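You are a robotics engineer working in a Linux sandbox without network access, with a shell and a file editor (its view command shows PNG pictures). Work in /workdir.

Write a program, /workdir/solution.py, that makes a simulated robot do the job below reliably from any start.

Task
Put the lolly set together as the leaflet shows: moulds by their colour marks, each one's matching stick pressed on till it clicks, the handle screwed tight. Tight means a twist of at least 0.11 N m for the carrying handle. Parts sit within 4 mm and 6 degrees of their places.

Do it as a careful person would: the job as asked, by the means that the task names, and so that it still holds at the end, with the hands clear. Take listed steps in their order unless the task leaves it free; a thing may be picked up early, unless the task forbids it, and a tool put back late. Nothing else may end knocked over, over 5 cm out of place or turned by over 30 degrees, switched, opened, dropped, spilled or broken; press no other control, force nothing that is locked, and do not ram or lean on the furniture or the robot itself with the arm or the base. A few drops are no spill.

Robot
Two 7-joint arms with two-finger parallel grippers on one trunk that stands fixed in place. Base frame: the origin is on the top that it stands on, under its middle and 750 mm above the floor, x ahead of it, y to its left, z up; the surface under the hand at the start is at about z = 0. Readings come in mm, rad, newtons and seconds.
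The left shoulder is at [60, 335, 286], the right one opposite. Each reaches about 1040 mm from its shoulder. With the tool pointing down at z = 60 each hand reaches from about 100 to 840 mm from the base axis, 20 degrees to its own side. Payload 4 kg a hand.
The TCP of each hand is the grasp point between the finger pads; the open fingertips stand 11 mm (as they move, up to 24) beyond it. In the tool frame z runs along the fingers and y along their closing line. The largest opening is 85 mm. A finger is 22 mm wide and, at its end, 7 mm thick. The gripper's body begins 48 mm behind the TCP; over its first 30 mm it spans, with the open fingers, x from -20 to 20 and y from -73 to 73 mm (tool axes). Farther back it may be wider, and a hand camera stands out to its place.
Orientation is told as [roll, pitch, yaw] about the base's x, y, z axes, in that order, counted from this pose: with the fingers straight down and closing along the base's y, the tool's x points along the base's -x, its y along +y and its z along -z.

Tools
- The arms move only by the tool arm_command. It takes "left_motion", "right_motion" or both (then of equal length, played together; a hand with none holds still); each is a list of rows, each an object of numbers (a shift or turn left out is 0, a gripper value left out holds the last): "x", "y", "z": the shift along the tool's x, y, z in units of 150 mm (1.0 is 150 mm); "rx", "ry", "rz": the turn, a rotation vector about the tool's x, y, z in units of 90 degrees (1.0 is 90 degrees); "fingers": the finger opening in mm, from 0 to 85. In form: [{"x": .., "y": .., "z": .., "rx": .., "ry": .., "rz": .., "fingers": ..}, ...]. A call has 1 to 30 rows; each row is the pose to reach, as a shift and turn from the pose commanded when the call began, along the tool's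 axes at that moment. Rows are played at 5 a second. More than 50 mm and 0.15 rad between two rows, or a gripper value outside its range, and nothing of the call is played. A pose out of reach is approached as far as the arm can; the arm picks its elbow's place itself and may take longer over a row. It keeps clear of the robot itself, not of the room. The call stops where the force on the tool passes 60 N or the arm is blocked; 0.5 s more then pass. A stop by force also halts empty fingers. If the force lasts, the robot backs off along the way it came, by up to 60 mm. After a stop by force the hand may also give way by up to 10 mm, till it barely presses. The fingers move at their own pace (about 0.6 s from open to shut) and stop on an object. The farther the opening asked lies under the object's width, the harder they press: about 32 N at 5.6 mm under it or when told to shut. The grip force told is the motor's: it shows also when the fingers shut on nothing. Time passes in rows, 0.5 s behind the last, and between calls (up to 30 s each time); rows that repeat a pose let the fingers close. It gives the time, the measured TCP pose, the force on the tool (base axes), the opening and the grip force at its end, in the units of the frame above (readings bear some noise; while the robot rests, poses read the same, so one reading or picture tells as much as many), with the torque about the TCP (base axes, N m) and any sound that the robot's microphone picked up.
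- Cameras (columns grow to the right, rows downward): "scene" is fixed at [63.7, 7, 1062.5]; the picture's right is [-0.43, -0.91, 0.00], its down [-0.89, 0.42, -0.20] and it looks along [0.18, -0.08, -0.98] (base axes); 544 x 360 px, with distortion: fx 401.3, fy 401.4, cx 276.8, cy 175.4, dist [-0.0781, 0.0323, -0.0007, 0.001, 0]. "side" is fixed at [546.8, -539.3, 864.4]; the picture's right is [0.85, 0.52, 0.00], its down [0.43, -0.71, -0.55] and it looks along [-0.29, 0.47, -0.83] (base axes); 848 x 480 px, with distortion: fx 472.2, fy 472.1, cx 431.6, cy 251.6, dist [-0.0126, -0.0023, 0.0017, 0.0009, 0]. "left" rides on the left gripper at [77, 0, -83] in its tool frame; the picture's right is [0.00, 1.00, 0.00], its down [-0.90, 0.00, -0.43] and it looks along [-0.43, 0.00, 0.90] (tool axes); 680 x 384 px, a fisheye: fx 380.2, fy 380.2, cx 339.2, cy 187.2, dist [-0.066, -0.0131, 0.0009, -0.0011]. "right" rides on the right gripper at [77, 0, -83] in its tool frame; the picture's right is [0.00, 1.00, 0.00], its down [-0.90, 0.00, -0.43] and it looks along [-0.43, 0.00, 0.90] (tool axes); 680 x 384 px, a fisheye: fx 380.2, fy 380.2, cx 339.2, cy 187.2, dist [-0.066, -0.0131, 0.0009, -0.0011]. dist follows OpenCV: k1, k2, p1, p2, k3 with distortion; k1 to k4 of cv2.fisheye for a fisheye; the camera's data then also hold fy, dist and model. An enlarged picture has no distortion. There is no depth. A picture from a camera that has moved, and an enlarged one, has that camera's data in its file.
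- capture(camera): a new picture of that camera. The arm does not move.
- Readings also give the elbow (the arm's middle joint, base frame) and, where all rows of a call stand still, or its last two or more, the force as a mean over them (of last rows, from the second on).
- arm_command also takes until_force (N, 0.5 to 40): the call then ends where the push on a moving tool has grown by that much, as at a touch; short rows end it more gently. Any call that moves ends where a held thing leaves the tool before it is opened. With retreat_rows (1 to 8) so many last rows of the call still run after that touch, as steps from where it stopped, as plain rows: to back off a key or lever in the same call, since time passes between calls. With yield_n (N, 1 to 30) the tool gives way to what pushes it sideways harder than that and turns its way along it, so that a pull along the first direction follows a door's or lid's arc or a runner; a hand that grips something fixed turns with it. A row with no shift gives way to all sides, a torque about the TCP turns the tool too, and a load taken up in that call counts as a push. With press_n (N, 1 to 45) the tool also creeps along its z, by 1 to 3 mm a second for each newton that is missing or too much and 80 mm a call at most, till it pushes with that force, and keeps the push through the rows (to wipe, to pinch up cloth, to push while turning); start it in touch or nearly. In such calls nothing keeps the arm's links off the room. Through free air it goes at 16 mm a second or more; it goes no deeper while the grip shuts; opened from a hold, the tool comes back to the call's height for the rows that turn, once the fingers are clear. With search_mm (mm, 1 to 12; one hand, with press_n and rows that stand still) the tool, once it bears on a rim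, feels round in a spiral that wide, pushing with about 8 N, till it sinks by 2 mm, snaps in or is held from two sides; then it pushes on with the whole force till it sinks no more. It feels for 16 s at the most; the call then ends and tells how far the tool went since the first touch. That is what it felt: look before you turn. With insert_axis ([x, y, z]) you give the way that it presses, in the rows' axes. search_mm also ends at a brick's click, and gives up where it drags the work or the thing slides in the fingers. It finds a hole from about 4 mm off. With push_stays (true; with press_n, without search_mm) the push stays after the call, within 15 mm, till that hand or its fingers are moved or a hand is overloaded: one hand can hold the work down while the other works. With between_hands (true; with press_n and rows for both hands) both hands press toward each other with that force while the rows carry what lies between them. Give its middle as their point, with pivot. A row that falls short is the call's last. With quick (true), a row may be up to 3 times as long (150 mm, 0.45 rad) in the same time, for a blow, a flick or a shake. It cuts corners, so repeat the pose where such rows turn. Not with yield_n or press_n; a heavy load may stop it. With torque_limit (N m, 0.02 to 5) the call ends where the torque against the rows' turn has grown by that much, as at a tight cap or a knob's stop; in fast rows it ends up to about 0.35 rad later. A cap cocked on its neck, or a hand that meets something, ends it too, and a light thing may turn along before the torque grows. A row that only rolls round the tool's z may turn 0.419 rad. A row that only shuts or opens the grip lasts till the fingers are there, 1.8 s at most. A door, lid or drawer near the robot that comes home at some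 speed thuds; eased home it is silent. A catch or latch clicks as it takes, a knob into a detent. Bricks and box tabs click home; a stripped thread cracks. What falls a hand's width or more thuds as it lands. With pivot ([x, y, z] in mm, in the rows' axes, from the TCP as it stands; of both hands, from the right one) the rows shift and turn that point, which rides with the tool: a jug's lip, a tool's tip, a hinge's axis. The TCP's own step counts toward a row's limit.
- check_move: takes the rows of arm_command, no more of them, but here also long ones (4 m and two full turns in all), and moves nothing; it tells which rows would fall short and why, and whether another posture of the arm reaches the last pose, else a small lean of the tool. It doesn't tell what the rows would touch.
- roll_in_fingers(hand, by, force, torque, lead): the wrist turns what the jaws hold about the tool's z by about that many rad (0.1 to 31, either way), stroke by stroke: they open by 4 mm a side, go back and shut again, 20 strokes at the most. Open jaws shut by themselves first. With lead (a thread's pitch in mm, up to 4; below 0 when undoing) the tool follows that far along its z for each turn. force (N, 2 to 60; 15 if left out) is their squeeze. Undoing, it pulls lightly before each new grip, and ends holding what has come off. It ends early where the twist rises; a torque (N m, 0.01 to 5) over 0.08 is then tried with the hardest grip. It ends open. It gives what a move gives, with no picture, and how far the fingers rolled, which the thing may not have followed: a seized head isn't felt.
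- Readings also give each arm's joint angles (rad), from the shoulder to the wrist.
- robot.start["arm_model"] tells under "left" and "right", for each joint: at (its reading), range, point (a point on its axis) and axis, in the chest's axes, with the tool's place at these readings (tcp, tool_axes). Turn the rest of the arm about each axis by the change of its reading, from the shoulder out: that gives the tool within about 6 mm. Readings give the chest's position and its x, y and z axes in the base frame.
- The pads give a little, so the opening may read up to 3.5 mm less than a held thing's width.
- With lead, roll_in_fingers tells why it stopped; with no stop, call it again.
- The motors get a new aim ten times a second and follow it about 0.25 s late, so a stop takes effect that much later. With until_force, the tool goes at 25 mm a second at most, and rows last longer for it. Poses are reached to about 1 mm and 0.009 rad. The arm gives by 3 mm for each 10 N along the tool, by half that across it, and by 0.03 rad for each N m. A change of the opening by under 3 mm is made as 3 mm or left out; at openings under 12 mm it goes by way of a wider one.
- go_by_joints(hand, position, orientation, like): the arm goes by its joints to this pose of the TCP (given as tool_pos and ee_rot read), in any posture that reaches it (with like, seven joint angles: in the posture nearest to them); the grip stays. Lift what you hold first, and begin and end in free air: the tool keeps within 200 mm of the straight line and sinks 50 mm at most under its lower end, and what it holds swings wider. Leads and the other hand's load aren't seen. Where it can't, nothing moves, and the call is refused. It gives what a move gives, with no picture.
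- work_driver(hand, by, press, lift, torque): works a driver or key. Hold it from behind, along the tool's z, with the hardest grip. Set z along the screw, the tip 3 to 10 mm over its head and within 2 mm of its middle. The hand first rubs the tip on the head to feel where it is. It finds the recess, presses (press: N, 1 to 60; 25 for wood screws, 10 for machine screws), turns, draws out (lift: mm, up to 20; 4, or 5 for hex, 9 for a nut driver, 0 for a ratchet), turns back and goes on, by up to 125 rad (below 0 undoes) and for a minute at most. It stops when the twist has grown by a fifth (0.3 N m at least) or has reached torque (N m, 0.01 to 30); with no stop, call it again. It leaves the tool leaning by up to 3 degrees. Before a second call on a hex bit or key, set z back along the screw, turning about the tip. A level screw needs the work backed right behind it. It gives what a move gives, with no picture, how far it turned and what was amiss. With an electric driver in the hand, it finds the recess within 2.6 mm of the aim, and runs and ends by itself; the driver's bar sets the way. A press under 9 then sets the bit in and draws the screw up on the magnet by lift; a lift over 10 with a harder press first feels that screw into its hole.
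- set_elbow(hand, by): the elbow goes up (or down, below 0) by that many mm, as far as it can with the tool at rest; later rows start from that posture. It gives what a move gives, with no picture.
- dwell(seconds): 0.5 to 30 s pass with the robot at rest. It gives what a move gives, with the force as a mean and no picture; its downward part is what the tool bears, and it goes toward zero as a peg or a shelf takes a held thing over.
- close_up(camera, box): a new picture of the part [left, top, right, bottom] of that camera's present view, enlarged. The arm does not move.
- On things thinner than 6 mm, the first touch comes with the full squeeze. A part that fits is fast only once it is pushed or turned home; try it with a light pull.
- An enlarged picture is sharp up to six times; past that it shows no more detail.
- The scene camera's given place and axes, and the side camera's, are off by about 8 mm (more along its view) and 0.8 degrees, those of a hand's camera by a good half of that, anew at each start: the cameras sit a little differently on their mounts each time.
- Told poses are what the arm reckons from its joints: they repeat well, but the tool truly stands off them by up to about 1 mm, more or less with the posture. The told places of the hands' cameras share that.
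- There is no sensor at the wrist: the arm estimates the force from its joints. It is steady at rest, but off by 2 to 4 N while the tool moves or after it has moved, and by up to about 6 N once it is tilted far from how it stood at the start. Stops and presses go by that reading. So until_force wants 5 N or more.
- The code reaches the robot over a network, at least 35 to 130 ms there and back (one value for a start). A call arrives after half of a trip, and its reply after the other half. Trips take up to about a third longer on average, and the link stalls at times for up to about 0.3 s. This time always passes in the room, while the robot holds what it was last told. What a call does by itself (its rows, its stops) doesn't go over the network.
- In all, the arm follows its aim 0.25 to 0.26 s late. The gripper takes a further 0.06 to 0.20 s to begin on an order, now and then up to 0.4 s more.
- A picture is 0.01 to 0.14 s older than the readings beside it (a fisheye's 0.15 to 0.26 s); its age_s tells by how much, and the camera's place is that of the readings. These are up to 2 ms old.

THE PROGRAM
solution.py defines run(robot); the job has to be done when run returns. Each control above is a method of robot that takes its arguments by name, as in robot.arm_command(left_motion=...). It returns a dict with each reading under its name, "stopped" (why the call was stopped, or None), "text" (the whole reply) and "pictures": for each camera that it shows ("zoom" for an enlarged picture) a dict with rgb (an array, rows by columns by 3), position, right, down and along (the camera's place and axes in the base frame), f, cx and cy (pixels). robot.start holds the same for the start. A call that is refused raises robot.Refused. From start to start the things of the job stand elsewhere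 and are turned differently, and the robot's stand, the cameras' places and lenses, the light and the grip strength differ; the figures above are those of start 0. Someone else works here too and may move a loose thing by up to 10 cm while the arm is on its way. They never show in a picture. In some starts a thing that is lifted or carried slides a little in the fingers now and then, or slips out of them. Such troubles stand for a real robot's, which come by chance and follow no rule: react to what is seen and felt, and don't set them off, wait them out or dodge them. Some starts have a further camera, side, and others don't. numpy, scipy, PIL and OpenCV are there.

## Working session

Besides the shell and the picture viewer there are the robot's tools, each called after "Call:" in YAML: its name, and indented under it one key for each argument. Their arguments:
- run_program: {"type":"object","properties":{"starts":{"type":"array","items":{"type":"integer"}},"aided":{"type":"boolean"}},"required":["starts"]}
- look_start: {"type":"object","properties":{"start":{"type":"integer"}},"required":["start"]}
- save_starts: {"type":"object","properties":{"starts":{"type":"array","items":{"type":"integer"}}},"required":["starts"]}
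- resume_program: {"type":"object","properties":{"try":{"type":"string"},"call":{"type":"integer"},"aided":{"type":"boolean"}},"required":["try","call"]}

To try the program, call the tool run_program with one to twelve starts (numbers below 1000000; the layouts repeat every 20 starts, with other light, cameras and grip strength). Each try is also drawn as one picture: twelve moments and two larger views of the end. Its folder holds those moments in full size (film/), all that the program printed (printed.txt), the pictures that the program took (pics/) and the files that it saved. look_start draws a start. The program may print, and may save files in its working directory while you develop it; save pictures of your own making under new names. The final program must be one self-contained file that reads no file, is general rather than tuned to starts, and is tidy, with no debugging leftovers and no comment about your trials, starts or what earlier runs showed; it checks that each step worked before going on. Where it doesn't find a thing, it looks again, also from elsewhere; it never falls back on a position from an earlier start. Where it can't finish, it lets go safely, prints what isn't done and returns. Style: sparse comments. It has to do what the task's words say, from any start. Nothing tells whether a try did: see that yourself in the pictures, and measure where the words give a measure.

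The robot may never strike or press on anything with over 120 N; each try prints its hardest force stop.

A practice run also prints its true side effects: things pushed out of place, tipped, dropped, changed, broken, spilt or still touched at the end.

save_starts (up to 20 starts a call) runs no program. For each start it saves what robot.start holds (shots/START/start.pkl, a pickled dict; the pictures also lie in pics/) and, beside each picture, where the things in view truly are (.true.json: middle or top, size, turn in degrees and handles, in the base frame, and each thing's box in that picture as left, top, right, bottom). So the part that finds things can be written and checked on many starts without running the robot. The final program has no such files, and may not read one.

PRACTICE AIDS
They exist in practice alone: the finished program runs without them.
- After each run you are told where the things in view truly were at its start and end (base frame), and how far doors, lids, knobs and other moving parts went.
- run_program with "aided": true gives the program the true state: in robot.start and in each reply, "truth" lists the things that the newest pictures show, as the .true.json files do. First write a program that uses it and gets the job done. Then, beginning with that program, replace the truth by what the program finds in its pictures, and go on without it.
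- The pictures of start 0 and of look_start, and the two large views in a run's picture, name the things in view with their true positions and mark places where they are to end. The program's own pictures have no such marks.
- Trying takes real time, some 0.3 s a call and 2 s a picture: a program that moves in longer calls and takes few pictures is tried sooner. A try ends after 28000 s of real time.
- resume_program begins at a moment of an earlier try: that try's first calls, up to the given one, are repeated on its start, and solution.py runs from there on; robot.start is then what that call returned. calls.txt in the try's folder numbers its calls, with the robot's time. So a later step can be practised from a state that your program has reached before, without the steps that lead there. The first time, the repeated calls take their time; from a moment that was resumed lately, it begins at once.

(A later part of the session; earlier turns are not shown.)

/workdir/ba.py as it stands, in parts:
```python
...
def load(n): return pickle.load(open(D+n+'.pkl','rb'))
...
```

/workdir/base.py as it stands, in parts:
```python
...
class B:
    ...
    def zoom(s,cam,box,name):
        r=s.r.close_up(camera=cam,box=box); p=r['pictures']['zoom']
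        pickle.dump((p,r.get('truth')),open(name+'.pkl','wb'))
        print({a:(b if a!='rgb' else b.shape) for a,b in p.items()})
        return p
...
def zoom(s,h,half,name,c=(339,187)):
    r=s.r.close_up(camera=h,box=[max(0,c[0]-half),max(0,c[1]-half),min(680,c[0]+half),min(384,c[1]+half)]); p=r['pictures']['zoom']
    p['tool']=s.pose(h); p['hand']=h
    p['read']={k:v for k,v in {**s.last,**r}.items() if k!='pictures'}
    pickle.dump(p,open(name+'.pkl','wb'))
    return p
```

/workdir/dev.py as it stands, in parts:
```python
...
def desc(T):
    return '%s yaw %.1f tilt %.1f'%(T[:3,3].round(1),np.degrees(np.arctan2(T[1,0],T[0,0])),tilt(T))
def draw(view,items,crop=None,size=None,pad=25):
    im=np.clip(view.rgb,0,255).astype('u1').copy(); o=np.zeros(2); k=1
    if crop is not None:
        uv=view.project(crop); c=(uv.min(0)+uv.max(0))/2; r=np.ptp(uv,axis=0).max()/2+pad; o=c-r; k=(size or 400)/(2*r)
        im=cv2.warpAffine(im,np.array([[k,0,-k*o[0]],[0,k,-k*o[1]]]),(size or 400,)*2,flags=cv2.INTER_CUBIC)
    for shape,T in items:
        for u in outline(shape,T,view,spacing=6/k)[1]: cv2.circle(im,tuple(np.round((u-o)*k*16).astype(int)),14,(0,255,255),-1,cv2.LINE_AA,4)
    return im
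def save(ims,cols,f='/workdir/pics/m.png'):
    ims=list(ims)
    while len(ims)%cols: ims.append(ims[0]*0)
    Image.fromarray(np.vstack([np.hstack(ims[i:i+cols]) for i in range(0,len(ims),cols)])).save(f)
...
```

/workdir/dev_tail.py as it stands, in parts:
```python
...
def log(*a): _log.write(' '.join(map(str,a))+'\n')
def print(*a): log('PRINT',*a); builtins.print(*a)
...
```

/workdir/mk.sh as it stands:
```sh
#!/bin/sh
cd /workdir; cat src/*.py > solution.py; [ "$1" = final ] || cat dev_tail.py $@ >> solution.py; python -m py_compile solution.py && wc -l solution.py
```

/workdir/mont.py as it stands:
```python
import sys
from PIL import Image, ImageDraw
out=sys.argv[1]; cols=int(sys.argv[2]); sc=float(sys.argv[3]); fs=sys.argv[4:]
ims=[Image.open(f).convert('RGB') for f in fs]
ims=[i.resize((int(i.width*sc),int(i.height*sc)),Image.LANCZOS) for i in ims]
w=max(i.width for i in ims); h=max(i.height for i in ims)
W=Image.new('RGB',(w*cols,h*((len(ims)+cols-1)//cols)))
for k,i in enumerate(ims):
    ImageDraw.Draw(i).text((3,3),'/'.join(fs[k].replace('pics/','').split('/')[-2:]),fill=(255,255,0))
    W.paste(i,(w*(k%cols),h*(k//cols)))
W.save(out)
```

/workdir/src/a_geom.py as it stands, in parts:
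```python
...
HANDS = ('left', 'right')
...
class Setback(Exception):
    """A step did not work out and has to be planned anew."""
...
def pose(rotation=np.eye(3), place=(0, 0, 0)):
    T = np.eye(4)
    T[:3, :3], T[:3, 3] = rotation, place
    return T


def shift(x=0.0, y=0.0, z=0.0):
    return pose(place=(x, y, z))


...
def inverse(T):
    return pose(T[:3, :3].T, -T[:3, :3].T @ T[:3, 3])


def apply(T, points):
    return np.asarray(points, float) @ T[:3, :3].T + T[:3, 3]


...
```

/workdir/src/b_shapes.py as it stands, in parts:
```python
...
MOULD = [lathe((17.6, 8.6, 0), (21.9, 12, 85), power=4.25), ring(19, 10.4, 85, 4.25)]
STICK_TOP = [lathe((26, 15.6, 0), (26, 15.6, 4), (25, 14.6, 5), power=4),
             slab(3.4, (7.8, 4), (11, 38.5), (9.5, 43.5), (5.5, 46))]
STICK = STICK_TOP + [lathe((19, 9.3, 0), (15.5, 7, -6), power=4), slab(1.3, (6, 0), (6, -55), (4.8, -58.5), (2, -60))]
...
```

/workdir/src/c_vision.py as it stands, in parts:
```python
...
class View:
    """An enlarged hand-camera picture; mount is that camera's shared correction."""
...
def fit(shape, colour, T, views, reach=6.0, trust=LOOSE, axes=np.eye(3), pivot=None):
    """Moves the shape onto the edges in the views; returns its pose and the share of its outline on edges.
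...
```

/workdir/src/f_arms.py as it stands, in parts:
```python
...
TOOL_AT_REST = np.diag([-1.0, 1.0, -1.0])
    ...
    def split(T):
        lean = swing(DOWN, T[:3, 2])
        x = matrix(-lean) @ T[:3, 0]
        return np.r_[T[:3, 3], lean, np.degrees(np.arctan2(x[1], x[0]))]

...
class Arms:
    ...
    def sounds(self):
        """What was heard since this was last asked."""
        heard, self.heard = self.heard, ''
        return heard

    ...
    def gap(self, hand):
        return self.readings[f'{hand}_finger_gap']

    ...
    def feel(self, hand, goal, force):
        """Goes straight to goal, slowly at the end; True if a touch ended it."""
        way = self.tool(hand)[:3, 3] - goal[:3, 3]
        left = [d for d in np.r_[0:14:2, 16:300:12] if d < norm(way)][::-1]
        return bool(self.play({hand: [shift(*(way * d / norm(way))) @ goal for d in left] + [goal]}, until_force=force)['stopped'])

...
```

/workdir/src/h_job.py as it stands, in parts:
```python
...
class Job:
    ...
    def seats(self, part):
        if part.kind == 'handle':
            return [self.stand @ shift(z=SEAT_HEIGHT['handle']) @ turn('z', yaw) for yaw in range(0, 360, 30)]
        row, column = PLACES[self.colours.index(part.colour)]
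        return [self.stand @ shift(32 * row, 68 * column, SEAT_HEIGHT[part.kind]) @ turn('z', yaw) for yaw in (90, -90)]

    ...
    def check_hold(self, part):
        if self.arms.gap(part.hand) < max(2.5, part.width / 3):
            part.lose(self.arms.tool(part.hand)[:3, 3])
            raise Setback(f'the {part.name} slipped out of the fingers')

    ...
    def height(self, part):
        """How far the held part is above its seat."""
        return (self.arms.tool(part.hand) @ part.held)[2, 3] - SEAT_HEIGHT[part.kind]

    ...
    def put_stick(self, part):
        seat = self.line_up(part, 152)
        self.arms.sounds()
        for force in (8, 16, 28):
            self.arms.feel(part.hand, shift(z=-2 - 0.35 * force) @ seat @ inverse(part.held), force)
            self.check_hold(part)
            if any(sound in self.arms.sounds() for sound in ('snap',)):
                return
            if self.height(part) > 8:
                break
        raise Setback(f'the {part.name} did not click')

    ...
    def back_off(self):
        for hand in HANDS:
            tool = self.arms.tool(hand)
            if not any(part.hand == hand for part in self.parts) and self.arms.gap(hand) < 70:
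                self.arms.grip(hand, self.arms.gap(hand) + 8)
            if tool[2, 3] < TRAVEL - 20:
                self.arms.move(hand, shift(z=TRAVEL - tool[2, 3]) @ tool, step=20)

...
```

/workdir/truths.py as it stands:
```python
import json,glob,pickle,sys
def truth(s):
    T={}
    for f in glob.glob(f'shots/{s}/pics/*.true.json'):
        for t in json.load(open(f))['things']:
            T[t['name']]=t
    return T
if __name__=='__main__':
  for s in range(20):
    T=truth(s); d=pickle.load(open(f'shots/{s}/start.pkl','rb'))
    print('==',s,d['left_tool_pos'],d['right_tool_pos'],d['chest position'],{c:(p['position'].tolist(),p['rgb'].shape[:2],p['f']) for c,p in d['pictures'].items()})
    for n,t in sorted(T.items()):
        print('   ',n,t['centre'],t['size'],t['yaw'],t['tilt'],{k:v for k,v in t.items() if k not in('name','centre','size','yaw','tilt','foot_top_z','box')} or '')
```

```bash
cd /workdir; sed -n '196,240p' runs/008_start0/log.txt | cut -c1-170 | grep -v track_stand; ls runs/008_start0/pics | tail -18 | grep png; cat runs/008_start0/calls.txt | sed -n '140,150p'
```

```text
== yellow stick
   grip 1.8 right w7+26 lean30 z20 final1
#140 t287 left_=16 [382.4, 399.7, 330.2] F[1, 0, 0] g32.9/0  
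#141 t292 right=20 [223.8, -374.9, 173.5] F[0, 2, 1] g32.5/0  
#142 pic r
   look_at  2.2 q0.86 [ 223.2 -367.9   75.2] yaw 91.0 tilt 0.0  TRUE [223.0, -369.0, 75.0] yaw -89.0 tilt 0 
#143 t293 right=2 [223.9, -373.2, 157.6] F[-1, 1, 2] g32.5/0  
#144 t296 right=11 until=7 [223.4, -374.1, 115.7] F[-1, 1, 1] g32.5/0  
#145 t298 right=2 [223.4, -374.1, 115.7] F[-1, 1, 2] g8.0/32  
#146 t300 right=9 [223.0, -375.1, 190.0] F[-1, 2, -1] g8.0/32  
#147 t304 right=18 [274.1, -252.7, 285.0] F[0, 0, 1] g8.0/32  
#148 t309 right=18 [327.8, -125.8, 245.6] F[1, 2, 3] g8.0/32  
#149 pic r
   look_in_hand   q0.84 [ 328.4 -131.4  205.4] yaw -90.4 tilt 0.3 d[ 0.6  0.6 -0.7] r[-0.1 -0.3  0.1] TRUE [328.0, -131.0, 205.0] yaw 90.0 tilt 0 
#150 pic r
#151 t310 right=2 [327.6, -124.7, 245.3] F[1, 2, 2] g8.0/32  
#152 t314 right=17 until=8 [327.2, -124.6, 153.3] F[2, 2, 2] g8.0/32 STOP stopped in row 9 (right hand): touch 
PRINT the yellow stick did not click
#153 t316 left_=2 [382.3, 399.3, 330.2] F[1, 1, 0] g40.9/0  
#154 t318 right=8 [326.9, -124.1, 285.3] F[1, 1, 2] g8.0/32  
== yellow stick
#155 t319 right=4 [327.6, -125.3, 244.3] F[2, 2, 4] g8.0/31  
#156 pic r
   look_in_hand   q0.47 [ 328.4 -130.5  200.1] yaw -90.5 tilt 7.9 d[-1.3 -0.   5.7] r[0.2 7.9 0.2] TRUE [327.0, -131.0, 204.0] yaw 90.0 tilt 0 
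#157 pic r
#158 t321 right=3 [326.8, -118.9, 249.1] F[1, 1, 2] g8.0/32  
#159 t324 right=18 until=8 [327.9, -119.3, 194.6] F[2, 2, 2] g8.0/32 STOP stopped in row 7 (right hand): touch 
PRINT the yellow stick did not click
#160 t326 left_=2 [382.3, 399.3, 330.2] F[1, 1, 0] g48.6/0  
#161 t327 right=6 [327.6, -118.8, 285.1] F[2, 2, 0] g8.0/32  
== yellow stick
#162 t332 right=18 [328.7, -130.8, 285.2] F[0, 2, 1] g8.0/32  
#163 t336 right=17 [328.2, -141.7, 247.7] F[-1, 1, 1] g8.0/31  
#164 pic r
   look_in_hand   q0.36 [ 328.8 -131.4  207. ] yaw 89.7 tilt 3.4 d[ 1.1 -1.1 -3.4] r[ 0.2 -3.5 -0. ] TRUE [328.0, -131.0, 208.0] yaw -90.0 tilt 7 
#165 pic r
#166 t337 right=2 [326.9, -137.7, 246.3] F[-1, 2, 0] g8.0/32  
#167 t340 right=17 until=8 [327.0, -137.8, 193.1] F[0, 2, 0] g8.0/32 STOP stopped in row 5 (right hand): touch 
PRINT the yellow stick did not click
#168 t342 left_=2 [382.3, 399.3, 330.2] F[1, 1, 0] g56.7/0  
#169 t343 right=6 [327.8, -137.9, 285.3] F[-1, 2, 0] g8.0/32  
== yellow stick
170_zoom.png
178_zoom.png
179_zoom.png
186_zoom.png
187_zoom.png
195_zoom.png
196_zoom.png
204_zoom.png
205_zoom.png
140 287.4 s arm_command
141 291.9 s arm_command
142 292.0 s close_up
143 293.1 s arm_command
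144 296.4 s arm_command
145 297.7 s arm_command
146 300.0 s arm_command
147 304.4 s arm_command
148 308.6 s arm_command
149 308.6 s close_up
150 308.7 s close_up
```

```bash
cd /workdir; python mont.py pics/m.png 3 0.7 runs/008_start0/pics/{170,178,179,186,187,195}_zoom.png; python - <<'E'
import pickle
f=open('/workdir/runs/008_start0/rec.pkl','rb'); L=[]
try:
    while 1: L.append(pickle.load(f))
except EOFError: pass
for k in (152,154): print(L[k][2]['text'][:900]); print()
for k in (150,156,164): print([(t['name'],t['centre'],t['tilt']) for t in L[k][2]['truth'] if 'yellow' in t['name']])
E
```

```text
time: 314.5
left_tool_pos: [382.3, 399.3, 330.3]
left_ee_rot: [0.0, 0.002, 3.135]
left_contact_force: [0.6, 0.6, 0.2]
left_ft_torque: [-0.1, -0.06, 0.03]
left_finger_gap: 32.9
left_grip_force: 0.0
left_joint angles: [0.176, 0.045, 0.415, 1.742, -0.019, 1.356, 0.25]
left_elbow: [82.2, 331.9, 706.0]
right_tool_pos: [327.2, -124.6, 153.3]
right_ee_rot: [-0.009, -0.51, -1.573]
right_contact_force: [1.9, 2.4, 1.8]
right_ft_torque: [-0.26, 0.01, 0.0]
right_finger_gap: 8.0
right_grip_force: 32.1
right_joint angles: [0.866, 0.56, -0.077, 1.785, 0.342, 1.248, 0.442]
right_elbow: [209.1, -164.0, 642.9]
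right joints allow a turn about the tool's z of: [5.061, -3.491]
chest position: [-0.1, -0.1, 285.9]
chest axes: [[1.0, 0.0, 0.0], [0.0, 1.0, 0.0], [0.0, 0.0, 1.0]]
stopped in row 9 (right hand): the force on the tool changed by as much as was asked; the commanded pose now lies on the row's line, as

time: 317.7
left_tool_pos: [382.3, 399.3, 330.2]
left_ee_rot: [0.0, 0.002, 3.135]
left_contact_force: [0.6, 0.5, 0.2]
left_ft_torque: [-0.09, -0.06, 0.04]
left_finger_gap: 40.9
left_grip_force: 0.0
left_joint angles: [0.176, 0.045, 0.415, 1.742, -0.019, 1.356, 0.25]
left_elbow: [82.2, 331.9, 706.0]
right_tool_pos: [326.9, -124.1, 285.3]
right_ee_rot: [-0.009, -0.513, -1.573]
right_contact_force: [1.2, 1.2, 1.6]
right_ft_torque: [-0.21, 0.1, -0.01]
right_finger_gap: 8.0
right_grip_force: 31.8
right_joint angles: [0.852, 0.389, -0.099, 1.578, 0.318, 1.614, 0.557]
right_elbow: [169.0, -214.0, 675.0]
right joints allow a turn about the tool's z of: [5.061, -3.142]
chest position: [-0.1, -0.1, 285.9]
chest axes: [[1.0, 0.0, 0.0], [0.0, 1.0, 0.0], [0.0, 0.0, 1.0]]

[('yellow lolly mould', [327.0, -129.0, 51.0], 0), ('yellow lolly stick', [328.0, -131.0, 205.0], 0)]
[('yellow lolly mould', [328.0, -130.0, 145.0], 1), ('yellow lolly stick', [327.0, -131.0, 204.0], 0)]
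[('yellow lolly mould', [329.0, -124.0, 153.0], 11), ('yellow lolly stick', [328.0, -131.0, 208.0], 7)]
```

View /workdir/pics/m.png

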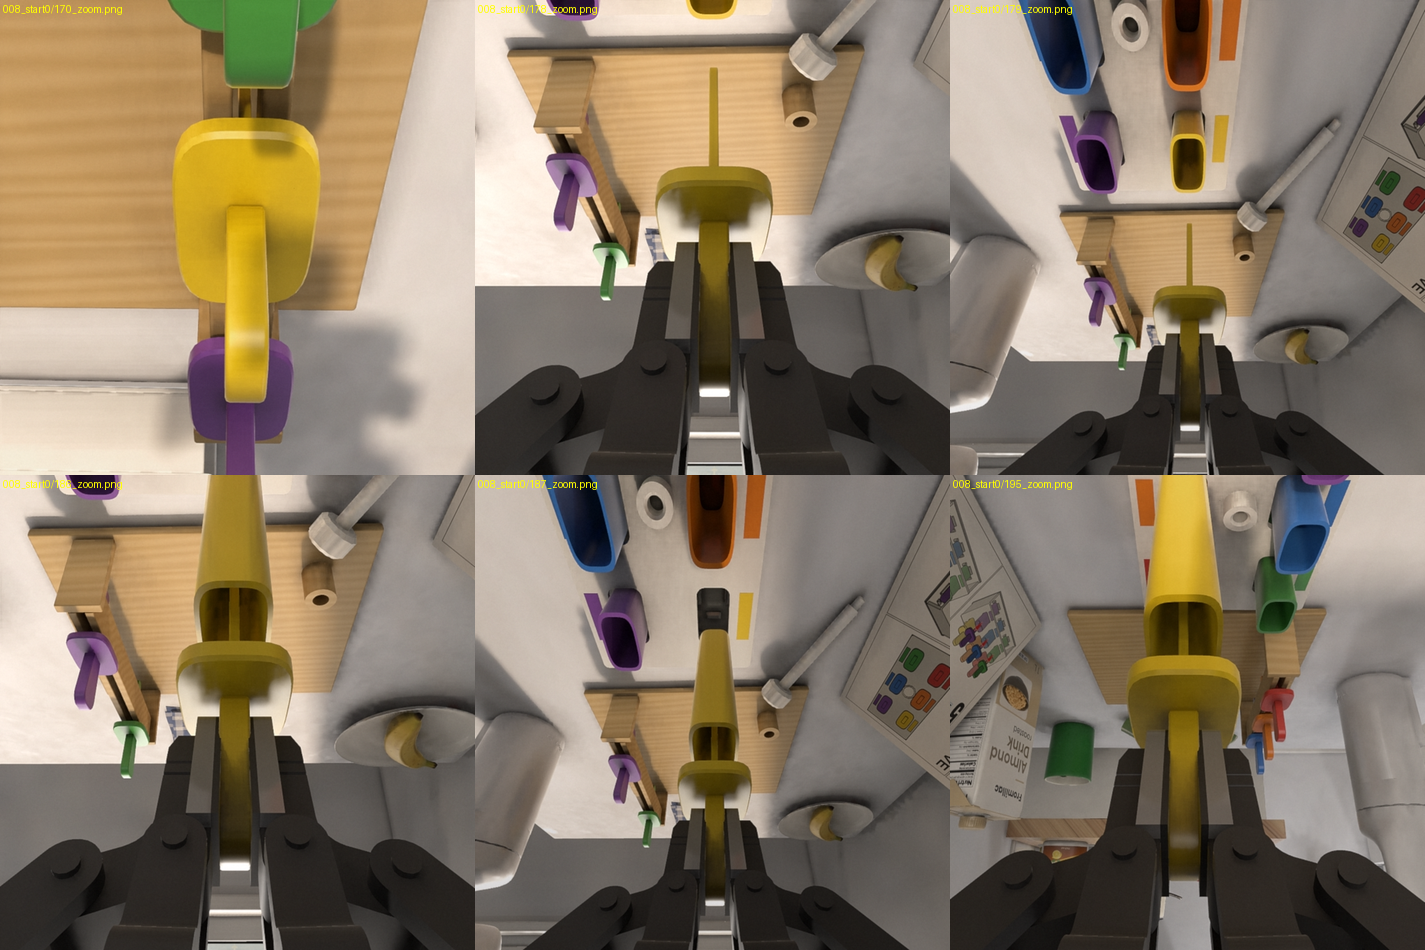

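```bash
cd /workdir
python - <<'E'
p='/workdir/src/h_job.py'; s=open(p).read()
a=s.index("        self.arms.sounds()\n"); b=s.index("        raise Setback(f'the {part.name} did not click')")
s=s[:a]+'''        if self.arms.feel(part.hand, shift(z=45) @ seat @ inverse(part.held), 8) and self.height(part) > 54:
            raise Setback(f'the {part.name} missed its mould')
        self.arms.sounds()
        for force in (18, 30, 40):
            self.arms.feel(part.hand, shift(z=-2 - 0.35 * force) @ seat @ inverse(part.held), force)
            self.check_hold(part)
            if 'snap' in self.arms.sounds():
                return
'''+s[b:]
s=s.replace("if not any(part.hand == hand for part in self.parts) and self.arms.gap(hand) < 70:","if not any(part.hand == hand for part in self.parts) and self.arms.readings[f'{hand}_grip_force'] > 3:")
open(p,'w').write(s)
E
./mk.sh
```

```text
1354 solution.py
```

Call:
run_program:
  starts: [0,1,2,3]
  aided: true

```text
start 0: the program ran to its end; ended at 707 s after 304 calls; force stops 0; side effects: none; picture: runs/009_start0/film.png
truly, at the start (base frame, mm): lolly stand middle [295.0, -62.0, 35.0], turned -90.0 degrees; red lolly mould middle [316.0, -367.0, 53.0], turned -89.0 degrees; orange lolly mould middle [395.0, -423.0, 53.0], turned -33.0 degrees; yellow lolly mould middle [385.0, 278.0, 53.0], turned -163.0 degrees; green lolly mould middle [374.0, 150.0, 53.0], turned 96.0 degrees; blue lolly mould middle [299.0, -210.0, 37.0], turned 1.0 degrees; purple lolly mould middle [321.0, 255.0, 53.0], turned -89.0 degrees; red lolly stick middle [229.0, 181.0, 75.0], turned -89.0 degrees; orange lolly stick middle [228.0, 253.0, 75.0], turned -89.0 degrees; yellow lolly stick middle [223.0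, -369.0, 75.0], turned -89.0 degrees; green lolly stick middle [224.0, -441.0, 75.0], turned -89.0 degrees; blue lolly stick middle [227.0, 325.0, 75.0], turned -89.0 degrees; purple lolly stick middle [222.0, -297.0, 75.0], turned -89.0 degrees; carrying handle middle [428.0, -192.0, 15.0], turned 91.0 degrees; lid middle [550.0, 240.0, 201.0], turned -78.0 degrees; almond drink carton middle [550.0, 240.0, 102.0], turned -78.0 degrees
truly, at the end (base frame, mm): lolly stand middle [295.0, -62.0, 35.0], turned -90.0 degrees; red lolly mould middle [327.0, 6.0, 51.0], turned 90.0 degrees; orange lolly mould middle [327.0, -62.0, 51.0], turned 90.0 degrees; yellow lolly mould middle [328.0, -130.0, 51.0], turned 91.0 degrees; green lolly mould middle [264.0, 7.0, 51.0], turned 90.0 degrees; blue lolly mould middle [264.0, -62.0, 51.0], turned -91.0 degrees; purple lolly mould middle [262.0, -130.0, 51.0], turned -91.0 degrees; red lolly stick middle [327.0, 6.0, 86.0], turned -90.0 degrees; orange lolly stick middle [327.0, -62.0, 86.0], turned 90.0 degrees; yellow lolly stick middle [328.0, -131.0, 86.0], turned -88.0 degrees; green lolly stick middle [264.0, 7.0, 86.0], turned 90.0 degrees; blue lolly stick middle [264.0, -63.0, 86.0], turned 89.0 degrees; purple lolly stick middle [262.0, -129.0, 86.0], turned -90.0 degrees; carrying handle middle [295.0, -62.0, 122.0], turned -171.0 degrees; lid middle [550.0, 240.0, 201.0], turned -78.0 degrees; lid middle [600.0, 380.0, 109.0], turned -82.0 degrees
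the green mould is not seen in its place
the yellow stick did not click
The lolly set is put together.

start 1: the program ran to its end; ended at 551 s after 275 calls; force stops 0; side effects: lolly stick yellow is still touched; picture: runs/009_start1/film.png
truly, at the start (base frame, mm): lolly stand middle [243.0, -56.0, 35.0], turned -96.0 degrees; red lolly mould middle [263.0, -365.0, 53.0], turned -90.0 degrees; orange lolly mould middle [345.0, -560.0, 12.0], turned 171.0 degrees; yellow lolly mould middle [292.0, 391.0, 53.0], turned -132.0 degrees; green lolly mould middle [309.0, 111.0, 43.0], turned -104.0 degrees; blue lolly mould middle [293.0, -207.0, 38.0], turned 177.0 degrees; purple lolly mould middle [275.0, 279.0, 53.0], turned -87.0 degrees; red lolly stick middle [186.0, 202.0, 75.0], turned -87.0 degrees; orange lolly stick middle [182.0, 274.0, 75.0], turned -87.0 degrees; yellow lolly stick middle [170.0, -365.0, 75.0], turned -90.0 degrees; green lolly stick middle [170.0, -437.0, 75.0], turned -90.0 degrees; blue lolly stick middle [178.0, 346.0, 75.0], turned -87.0 degrees; purple lolly stick middle [170.0, -293.0, 75.0], turned -90.0 degrees; carrying handle middle [411.0, -292.0, 16.0], turned -60.0 degrees; lid middle [500.0, 240.0, 201.0], turned -78.0 degrees; almond drink carton middle [500.0, 240.0, 102.0], turned -78.0 degrees
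truly, at the end (base frame, mm): lolly stand middle [243.0, -56.0, 35.0], turned -96.0 degrees; red lolly mould middle [280.0, 9.0, 51.0], turned -95.0 degrees; orange lolly mould middle [275.0, -60.0, 51.0], turned -96.0 degrees; yellow lolly mould middle [380.0, -400.0, 257.0], turned -2.0 degrees; green lolly mould middle [218.0, 15.0, 51.0], turned 84.0 degrees; blue lolly mould middle [211.0, -53.0, 51.0], turned -96.0 degrees; purple lolly mould middle [204.0, -121.0, 51.0], turned -96.0 degrees; red lolly stick middle [186.0, 202.0, 75.0], turned -87.0 degrees; orange lolly stick middle [182.0, 274.0, 75.0], turned -87.0 degrees; yellow lolly stick middle [380.0, -400.0, 293.0], turned 0.0 degrees; green lolly stick middle [170.0, -437.0, 75.0], turned -90.0 degrees; blue lolly stick middle [178.0, 346.0, 75.0], turned -87.0 degrees; purple lolly stick middle [170.0, -293.0, 75.0], turned -90.0 degrees; carrying handle middle [411.0, -292.0, 16.0], turned -60.0 degrees; lid middle [500.0, 240.0, 201.0], turned -78.0 degrees; lid middle [550.0, 380.0, 109.0], turned -82.0 degrees
the green mould is not seen in its place
the green mould is not seen in its place
the yellow stick is not seen in its place
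the yellow stick could not be lined up with its place
the yellow stick could not be lined up with its place
the other hand met something on its way to the yellow stick
Not done: yellow stick, orange stick, red stick, purple stick, blue stick, green stick, handle

start 2: the program ran to its end; ended at 528 s after 256 calls; force stops 0; side effects: lolly stick purple is still touched; picture: runs/009_start2/film.png
truly, at the start (base frame, mm): lolly stand middle [298.0, 107.0, 35.0], turned -91.0 degrees; red lolly mould middle [305.0, -223.0, 53.0], turned -90.0 degrees; orange lolly mould middle [365.0, -282.0, 53.0], turned 146.0 degrees; yellow lolly mould middle [399.0, 416.0, 53.0], turned -115.0 degrees; green lolly mould middle [283.0, 312.0, 53.0], turned -136.0 degrees; blue lolly mould middle [283.0, -57.0, 43.0], turned -53.0 degrees; purple lolly mould middle [314.0, 397.0, 53.0], turned -95.0 degrees; red lolly stick middle [215.0, 334.0, 75.0], turned -95.0 degrees; orange lolly stick middle [222.0, 406.0, 75.0], turned -95.0 degrees; yellow lolly stick middle [212.0, -223.0, 75.0], turned -90.0 degrees; green lolly stick middle [212.0, -295.0, 75.0], turned -90.0 degrees; blue lolly stick middle [228.0, 477.0, 75.0], turned -95.0 degrees; purple lolly stick middle [212.0, -151.0, 75.0], turned -90.0 degrees; carrying handle middle [418.0, -190.0, 16.0], turned 3.0 degrees; lid middle [550.0, 390.0, 201.0], turned -78.0 degrees; almond drink carton middle [550.0, 390.0, 102.0], turned -78.0 degrees
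truly, at the end (base frame, mm): lolly stand middle [298.0, 107.0, 35.0], turned -91.0 degrees; red lolly mould middle [330.0, 175.0, 51.0], turned 88.0 degrees; orange lolly mould middle [330.0, 106.0, 51.0], turned -90.0 degrees; yellow lolly mould middle [328.0, 38.0, 51.0], turned 90.0 degrees; green lolly mould middle [266.0, 174.0, 51.0], turned 89.0 degrees; blue lolly mould middle [265.0, 107.0, 51.0], turned -91.0 degrees; purple lolly mould middle [265.0, 38.0, 51.0], turned 89.0 degrees; red lolly stick middle [330.0, 175.0, 86.0], turned 89.0 degrees; orange lolly stick middle [330.0, 106.0, 87.0], turned 90.0 degrees; yellow lolly stick middle [328.0, 38.0, 86.0], turned -91.0 degrees; green lolly stick middle [212.0, -295.0, 75.0], turned -90.0 degrees; blue lolly stick middle [228.0, 477.0, 75.0], turned -95.0 degrees; purple lolly stick middle [381.0, -400.0, 293.0], turned -180.0 degrees; carrying handle middle [418.0, -190.0, 16.0], turned 2.0 degrees; lid middle [550.0, 390.0, 201.0], turned -78.0 degrees; almond drink carton middle [550.0, 390.0, 102.0], turned -78.0 degrees
the orange stick did not click
the purple stick missed its mould
the other hand met something on its way to the purple stick
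the other hand met something on its way to the purple stick
the other hand met something on its way to the purple stick
Not done: purple stick, blue stick, green stick, handle

start 3: the program ran to its end; ended at 604 s after 286 calls; force stops 0; side effects: none; picture: runs/009_start3/film.png
truly, at the start (base frame, mm): lolly stand middle [288.0, 19.0, 35.0], turned -90.0 degrees; red lolly mould middle [313.0, -319.0, 53.0], turned -89.0 degrees; orange lolly mould middle [383.0, -358.0, 53.0], turned -46.0 degrees; yellow lolly mould middle [368.0, 410.0, 53.0], turned 21.0 degrees; green lolly mould middle [337.0, 210.0, 53.0], turned 75.0 degrees; blue lolly mould middle [400.0, -203.0, 53.0], turned -78.0 degrees; purple lolly mould middle [323.0, 333.0, 53.0], turned -81.0 degrees; red lolly stick middle [241.0, 248.0, 75.0], turned -81.0 degrees; orange lolly stick middle [231.0, 319.0, 75.0], turned -81.0 degrees; yellow lolly stick middle [220.0, -320.0, 75.0], turned -89.0 degrees; green lolly stick middle [221.0, -392.0, 75.0], turned -89.0 degrees; blue lolly stick middle [220.0, 390.0, 75.0], turned -81.0 degrees; purple lolly stick middle [219.0, -248.0, 75.0], turned -89.0 degrees; carrying handle middle [459.0, -253.0, 16.0], turned 32.0 degrees; lid middle [550.0, 290.0, 201.0], turned -78.0 degrees; lolly leaflet middle [580.0, 0.0, 133.0], turned -90.0 degrees
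truly, at the end (base frame, mm): lolly stand middle [288.0, 19.0, 35.0], turned -90.0 degrees; red lolly mould middle [319.0, 87.0, 51.0], turned 90.0 degrees; orange lolly mould middle [320.0, 19.0, 51.0], turned 89.0 degrees; yellow lolly mould middle [319.0, -49.0, 51.0], turned -90.0 degrees; green lolly mould middle [256.0, 86.0, 51.0], turned 90.0 degrees; blue lolly mould middle [256.0, 18.0, 51.0], turned 89.0 degrees; purple lolly mould middle [255.0, -50.0, 51.0], turned -90.0 degrees; red lolly stick middle [319.0, 86.0, 86.0], turned 90.0 degrees; orange lolly stick middle [320.0, 19.0, 86.0], turned 89.0 degrees; yellow lolly stick middle [319.0, -49.0, 86.0], turned 92.0 degrees; green lolly stick middle [256.0, 87.0, 86.0], turned 91.0 degrees; blue lolly stick middle [256.0, 18.0, 86.0], turned 91.0 degrees; purple lolly stick middle [255.0, -49.0, 86.0], turned -90.0 degrees; carrying handle middle [459.0, -253.0, 16.0], turned 32.0 degrees; lid middle [550.0, 290.0, 201.0], turned -78.0 degrees; almond drink carton middle [550.0, 290.0, 102.0], turned -78.0 degrees
the yellow mould slipped out of the fingers
there is no room to grip the handle
there is no room to grip the handle
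there is no room to grip the handle
there is no room to grip the handle
Not done: handle
```

```bash
cd /workdir; cat >> dev.py <<'E'
import json,os
def _all(f):
    f=open(f,'rb'); L=[]
    try:
        while 1: L.append(pickle.load(f))
    except Exception: return L
class Run:
    """Run('009_start1'): .view(n) picture of call n, .job(n) state at the last wrapped step that began at or before call n, .tool(n,h), .true(n,name)"""
    def __init__(s,name):
        s.d=f'/workdir/runs/{name}/'; s.L=_all(s.d+'rec.pkl'); s.S=_all(s.d+'state.pkl'); s.mounts=s.S[-1][3] if s.S else {h:np.eye(4) for h in HANDS}
        s.pic=dict(zip([k for k in range(1,len(s.L)) if s.L[k][0]=='close_up' and not isinstance(s.L[k][2],str)],sorted(glob.glob(s.d+'pics/*zoom.png'),key=lambda f:int(f.split('/')[-1].split('_')[0]))))
    def read(s,n):
        while n and (isinstance(s.L[n][2],str) or 'left_tool_pos' not in s.L[n][2]): n-=1
        return s.L[n][2] if n else s.L[0]
    def tool(s,n,h):
        r=s.read(n); return pose(Rotation.from_euler('xyz',r[h+'_ee_rot']).as_matrix()@TOOL_AT_REST,r[h+'_tool_pos'])
    def view(s,n):
        h=s.L[n][1]['camera']; v=View({**s.L[n][2]['pictures']['zoom'],'rgb':np.array(Image.open(s.pic[n]).convert('RGB'))},s.mounts[h],s.read(n)[h+'_finger_gap']); v.hand=h; v.n=n; return v
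    def true(s,n,name): return [(t['name'],t['centre'],t['yaw'],t['tilt']) for t in s.L[n][2].get('truth') or [] if all(w in t['name'] for w in name.split())]
    def job(s,n,step=None):
        class Rb: start=s.L[0]
        j=Job(Rb); j.arms.readings=s.read(n); j.arms.mounts=s.mounts
        for e in s.S:
            if e[0]>n: break
            if e[7] is not None: j.clutter=e[7]
            if step and e[1]!=step: continue
            j.stand,j.colours,j.racks=e[4:7]
            for p,d in zip(j.parts,e[8]): vars(p).update(d)
            j.part=next((p for p in j.parts if p.name==e[2]),None)
        j.by={p.name:p for p in j.parts}; return j
E
cat > lg <<'E'
#!/bin/sh
# lg run from-pattern nlines
grep -m1 -A"$3" -- "$2" /workdir/runs/$1/log.txt | grep -v ' pic ' | sed -e 's/stopped in row//; s/ (\(left\|right\) hand)//; s/  */ /g; s/\.0\b//g' | cut -c1-190
E
cat > pv.py <<'E'
from dev import *
# pv.py size run:n,n run:n
ims=[]
for a in sys.argv[2:]:
    r,ns=a.split(':'); R=Run(r)
    for n in ns.split(','):
        im=np.array(Image.open(R.pic[int(n)]).convert('RGB').resize((int(sys.argv[1]),)*2)); cv2.putText(im,r[9:]+':'+n,(3,14),0,.5,(255,255,0),1); ims.append(im)
save(ims,min(len(ims),1600//int(sys.argv[1])))
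E
chmod +x lg
./lg 009_start0 '== yellow stick' 34 | tail -18; echo; ./lg 009_start1 '== yellow stick' 26 | tail -12;  echo; ./lg 009_start2 '== purple stick' 44 | grep -v track; grep -h -B3 'sits  False' runs/009*/log.txt | cut -c1-150 | grep -v ' t[0-9]'
```

```text
 track_stand True q0.91 [295.7 -61.8 0. ] yaw -0.1 tilt 0 TRUE [295, -62, 35] yaw -90 tilt 0 
#172 t339 right=2 [327.1, -138, 247.5] F[0, 2, 2] g8/32 
#173 t344 right=13 until=8 [327.8, -137.9, 173.5] F[-1, 1, 2] g8/32 
#174 t347 right=12 until=18 [327.1, -138.6, 132.7] F[0, 1, 4] g8/31 STOP 10: touch 
#175 t350 right=9 until=30 [327.7, -136.8, 128.9] F[-1, 2, 2] g8/32 STOP 9: touch 
#176 t352 right=9 until=40 [328.6, -136, 125.6] F[-3, 4, 32] g8/31 
PRINT the yellow stick did not click
#177 t354 right=9 [327.9, -133, 272.5] F[0, 2, 0] g8/32 
== yellow stick
#178 t356 right=3 [327.8, -138.2, 247.4] F[-2, 2, 3] g8/32 
 look_in_hand q1.00 [ 328.5 -133.5 207.7] yaw 89.4 tilt 4.5 d[-0.9 -0. -2.8] r[0.3 4.3 0.4] TRUE [328, -135, 208] yaw -89 tilt 4 
 track_stand True q0.92 [295.8 -61.6 0. ] yaw -0.1 tilt 0 TRUE [295, -62, 35] yaw -90 tilt 0 
#181 t357 right=2 [326.9, -137.1, 243.9] F[0, 2, 2] g8/32 
#182 t361 right=13 until=8 [327, -137.1, 170.5] F[0, 2, 1] g8/32 
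#183 t365 right=12 until=18 [327.4, -137.6, 124.4] F[-1, 1, 3] g8/32 STOP 12: touch heard: snap
#184 t366 right=2 [327.4, -137.6, 124.3] F[-1, 2, 1] g23.4/0 
#185 t368 right=6 [327.1, -137.6, 184.4] F[-1, 2, 1] g23.4/0 
 track_stand True q0.93 [295.8 -61.4 0. ] yaw -0.1 tilt 0 TRUE [295, -62, 35] yaw -90 tilt 0 

 look_in_hand q0.86 [ 267.2 -126.7 206.1] yaw -95.4 tilt 1 d[ 0.3 -0.1 -2.7] r[-0.2 -0.7 -0.3] TRUE [267, -127, 205] yaw 84 tilt 0 
 track_stand True q0.97 [242.6 -57. -0. ] yaw -5.6 tilt 0 TRUE [243, -56, 35] yaw -96 tilt 0 
#209 t420 right=2 [268.7, -122.7, 241.6] F[1, 1, -1] g8.1/24 
#210 t424 right=13 until=8 [268.6, -122.2, 168] F[0, 0, 0] g8.1/24 
#211 t428 right=12 until=18 [267.9, -121.5, 124] F[0, 0, 3] g8.1/25 STOP 11: touch heard: snap
#212 t429 right=2 [269, -122.1, 123.6] F[0, 0, 1] g24/0 
#213 t431 right=6 [267.9, -121.4, 184.2] F[0, 1, -1] g24/0 
 track_stand True q0.67 [242.4 -56.9 -0. ] yaw -5.6 tilt 0 TRUE [243, -56, 35] yaw -96 tilt 0 
 sits False q0.40 [ 267.2 -127.6 87.2] yaw -95.6 tilt 0.6 TRUE [268, -128, 86] yaw 84 tilt 0 
PRINT the yellow stick is not seen in its place
#215 t433 right=7 [267.9, -121.2, 285.2] F[0, 0, -2] g24/0 
== yellow stick

== purple stick
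 grip 0.3 right w7+26 lean0 z16 final1
#199 t418 left_=12 [355.5, 288.2, 306.4] F[0, -1, 1] g24.1/0 
#200 t421 left_=11 [379.8, 399.2, 329.7] F[-1, -1, 2] g24.1/0 
#201 t425 right=16 [211, -152.3, 173.1] F[2, 0, 0] g32.6/0 
 look_at 1.2 q0.97 [ 211.7 -152.6 73.9] yaw 90.2 tilt 0 TRUE [212, -151, 75] yaw -90 tilt 0 
#203 t426 right=2 [211.5, -152.3, 154] F[2, -1, 0] g32.6/0 
#204 t429 right=11 until=7 [212.1, -153, 111.8] F[2, 0, 0] g32.6/0 
#205 t431 right=2 [212.2, -152.9, 111.9] F[2, 0, 0] g8.2/32 
#206 t433 right=9 [212, -153.1, 187.4] F[3, 1, -1] g8.2/32 
#207 t436 right=10 [265.2, 38.5, 241.2] F[4, 0, -1] g8.2/31 
 look_in_hand q0.96 [264.8 36.2 209.6] yaw 89.2 tilt 21.6 d[ 7. -0.2 -4.7] r[ 0.3 -21.4 -0.2] TRUE [265, 40, 205] yaw -91 tilt 0 
#210 t438 right=4 [263.9, 28.9, 236] F[3, 0, -1] g8.2/32 
 look_in_hand q0.78 [263.8 38.3 205.4] yaw 89.7 tilt 1.5 d[-0.7 0.1 0.3] r[ 0.4 1.5 -0.3] TRUE [265, 44, 202] yaw -91 tilt 21 
#213 t440 right=2 [264.4, 29.8, 235.6] F[2, 0, -1] g8.2/32 
#214 t443 right=13 until=8 [264.4, 30, 177.3] F[2, 1, 1] g8.2/32 STOP 8: touch 
PRINT the purple stick missed its mould
#215 t445 right=7 [263.2, 29.9, 285.3] F[2, 1, -1] g8.2/32 
== purple stick
#216 t449 right=13 [301.1, 5, 284.1] F[2, 0, -2] g8.2/32 
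#217 t452 right=12 [329.8, -14.4, 279.8] F[3, -2, -2] g8.2/32 
 look_in_hand q0.93 [328.1 15.5 271.1] yaw 12.4 tilt 82.6 d[ 0.4 0.2 -0.8] r[-0.2 0.1 0.1] TRUE [331, 20, 268] yaw 170 tilt 72 
#219 t453 right=2 [329.9, -14.5, 279.8] F[3, -2, -2] g8.2/32 
#220 t457 left_=14 [348.2, 292, 324] F[0, 0, 2] g32/0 
#221 t460 left_=13 [320.2, 198.7, 317.5] F[-4, 0, 1] g32/0 
#222 t462 left_=6 [320.4, 99.8, 287.1] F[-3, 1, 1] g32/0 
#224 t463 left_=2 [320.2, 91.2, 283.3] F[-3, 0, 2] g32/0 
#225 t464 left_=10 until=7 [320.5, 79, 279.6] F[-3, 0, 2] g31.6/0 STOP 3: touch 
#226 t466 left_=2 [320.4, 79, 279.6] F[-2, 0, 2] g45.9/0 
#227 t468 left_=5 [319.4, 145.6, 300.9] F[-3, -1, 0] g45.9/0 
#228 t471 left_=15 [348.3, 311.7, 314.7] F[-2, -1, 1] g45.9/0 
#229 t475 left_=15 [379.6, 399.6, 329.5] F[2, -1, 2] g45.9/0 
PRINT the other hand met something on its way to the purple stick
== purple stick
#230 t477 right=4 [330.1, -14.3, 279.7] F[3, 0, -1] g8.2/32 
#139 pic l
   track_stand  True q0.97 [296.5 -62.9   0. ] yaw -0.2 tilt 0.0  TRUE [295.0, -62.0, 35.0] yaw -90.0 tilt 0 
   sits  False q0.89 [264.8   5.2  50.1] yaw 89.9 tilt 0.1  TRUE [263.0, 6.0, 51.0] yaw 90.0 tilt 0 
--
#152 pic l
   track_stand  True q0.96 [241.8 -55.7  -0. ] yaw -5.8 tilt 0.0  TRUE [243.0, -56.0, 35.0] yaw -96.0 tilt 0 
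   sits  False q0.93 [216.3  14.9  50.2] yaw -95.9 tilt 0.1  TRUE [217.0, 14.0, 51.0] yaw 84.0 tilt 0 
--
#175 pic l
   track_stand  True q0.97 [241.5 -56.3  -0. ] yaw -5.8 tilt 0.0  TRUE [243.0, -56.0, 35.0] yaw -96.0 tilt 0 
   sits  False q0.90 [216.6  14.7  50.5] yaw 84.3 tilt 0.2  TRUE [217.0, 14.0, 51.0] yaw 84.0 tilt 0 
--
#214 pic r
   track_stand  True q0.67 [242.4 -56.9  -0. ] yaw -5.6 tilt 0.0  TRUE [243.0, -56.0, 35.0] yaw -96.0 tilt 0 
   sits  False q0.40 [ 267.2 -127.6   87.2] yaw -95.6 tilt 0.6  TRUE [268.0, -128.0, 86.0] yaw 84.0 tilt 0 
```

```bash
cd /workdir; cat > t7.py <<'E'
from dev import *
ims=[]
for r,n in (('009_start2',208),('009_start0',170),('009_start1',207)):
    R=Run(r); j=R.job(n-1,'look_in_hand'); p=j.part; v=R.view(n); T=R.tool(n,p.hand)@p.held
    print(desc(T@shift(z=-7)),R.true(n,p.name),R.true(n+1,p.colour+' mould')); ims.append(draw(v,[(STICK,T)],apply(T,p.points),500,40))
R=Run('009_start1'); j=R.job(214,'sits'); T=j.seats(j.part)[0]; ims.append(draw(R.view(214),[(STICK_TOP,T)],apply(T,np.vstack(STICK_TOP)),500,40))
j=R.job(152,'sits'); T=j.seats(j.part)[0]; ims.append(draw(R.view(152),[(MOULD[1:],T)],apply(T,MOULD[1]),500,60)); print(desc(T),desc(fit(MOULD[1:],'dark',T,[R.view(152)],3,(3,3,1.5,2,2,4))[0]))
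ims.append(cv2.resize(np.array(Image.open('shots/3/pics/000_scene.png').convert('RGB')),(500,331)).copy()); ims[-1]=np.vstack([ims[-1],np.zeros((169,500,3),'u1')])
save(ims,3)
E
python t7.py; ./lg 009_start2 '== orange stick' 32 | tail -14 | grep -v track; grep -h 'until=18' runs/009*/log.txt | awk '{print $7,$8,$9,$10,$11,$NF}' | tr '\n' ';'
```

```text
[265.1  38.6 203.2] yaw 88.9 tilt 0.3 [('purple lolly stick', [265.0, 40.0, 205.0], -91.0, 0)] [('purple lolly mould', [265.0, 38.0, 51.0], 89.0, 0)]
[ 328.1 -130.3  203.7] yaw 89.7 tilt 0.5 [('yellow lolly stick', [328.0, -130.0, 203.0], -90.0, 1)] [('yellow lolly mould', [327.0, -129.0, 51.0], 90.0, 0)]
[ 267.1 -128.3  204.3] yaw -95.8 tilt 0.3 [('yellow lolly stick', [267.0, -127.0, 205.0], 84.0, 0)] [('yellow lolly mould', [267.0, -127.0, 51.0], 85.0, 0)]
[216.9  15.2   8. ] yaw 84.2 tilt 0.0 [217.3  21.9  10.8] yaw 81.4 tilt 5.0
#169 t354 left_=13 until=8 [329, 99.5, 172.7] F[-1, -3, 3] g8.2/32 
#170 t358 left_=12 until=18 [328.9, 97.7, 131] F[-1, -1, 4] g8.2/32 STOP 11: touch 
#171 t360 left_=8 until=30 [329.4, 97.9, 130.3] F[1, -1, 5] g8.2/32 STOP 7: touch 
#172 t362 left_=9 until=40 [331.1, 96.8, 129.9] F[0, -3, 5] g8.2/32 STOP 9: touch 
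PRINT the orange stick did not click
#173 t365 left_=9 [330.9, 96.8, 284.4] F[0, -2, 2] g8.2/32 
== orange stick
#174 t366 left_=3 [329, 100, 246.6] F[2, -3, 2] g8.2/32 
 look_in_hand q0.93 [328.3 102.6 205.4] yaw -90.7 tilt 6.3 d[ 0.1 0.1 -0.6] r[ 0. 6.4 -0.4] TRUE [329, 103, 208] yaw 91 tilt 2 
#177 t368 left_=2 [328.7, 97.9, 245.8] F[1, -3, 0] g8.2/32 
#178 t372 left_=13 until=8 [328.6, 98.7, 171.9] F[-1, -3, 3] g8.2/32 
#179 t376 left_=12 until=18 [330.6, 98, 125.1] F[-1, -4, 19] g8.2/32 heard: snap
#180 t378 left_=2 [330.9, 97.8, 125.5] F[1, -4, 1] g23.5/0 
132.7] F[0, 1, 4] g8.0/31 touch;124.4] F[-1, 1, 3] g8.0/32 snap;125.3] F[-1, 3, 15] g8.0/32 snap;124.1] F[-1, 2, 16] g8.0/32 snap;124.9] F[2, 2, 4] g8.0/32 snap;136.1] F[-1, 2, 2] g8.0/32 snap;124.6] F[1, 2, 4] g8.0/31 snap;124.0] F[0, 0, 3] g8.1/25 snap;125.3] F[1, -1, 16] g8.2/32 snap;131.0] F[-1, -1, 4] g8.2/32 touch;125.1] F[-1, -4, 19] g8.2/32 snap;123.2] F[-1, 0, 5] g8.2/32 snap;133.1] F[1, -2, 4] g7.9/28 snap;125.3] F[1, -2, 2] g7.9/28 snap;123.9] F[1, -1, 5] g7.9/28 snap;125.5] F[-3, -2, 4] g7.9/28 snap;124.5] F[-2, 1, 18] g7.9/28 snap;125.6] F[0, -2, 4] g7.9/28 snap;
```

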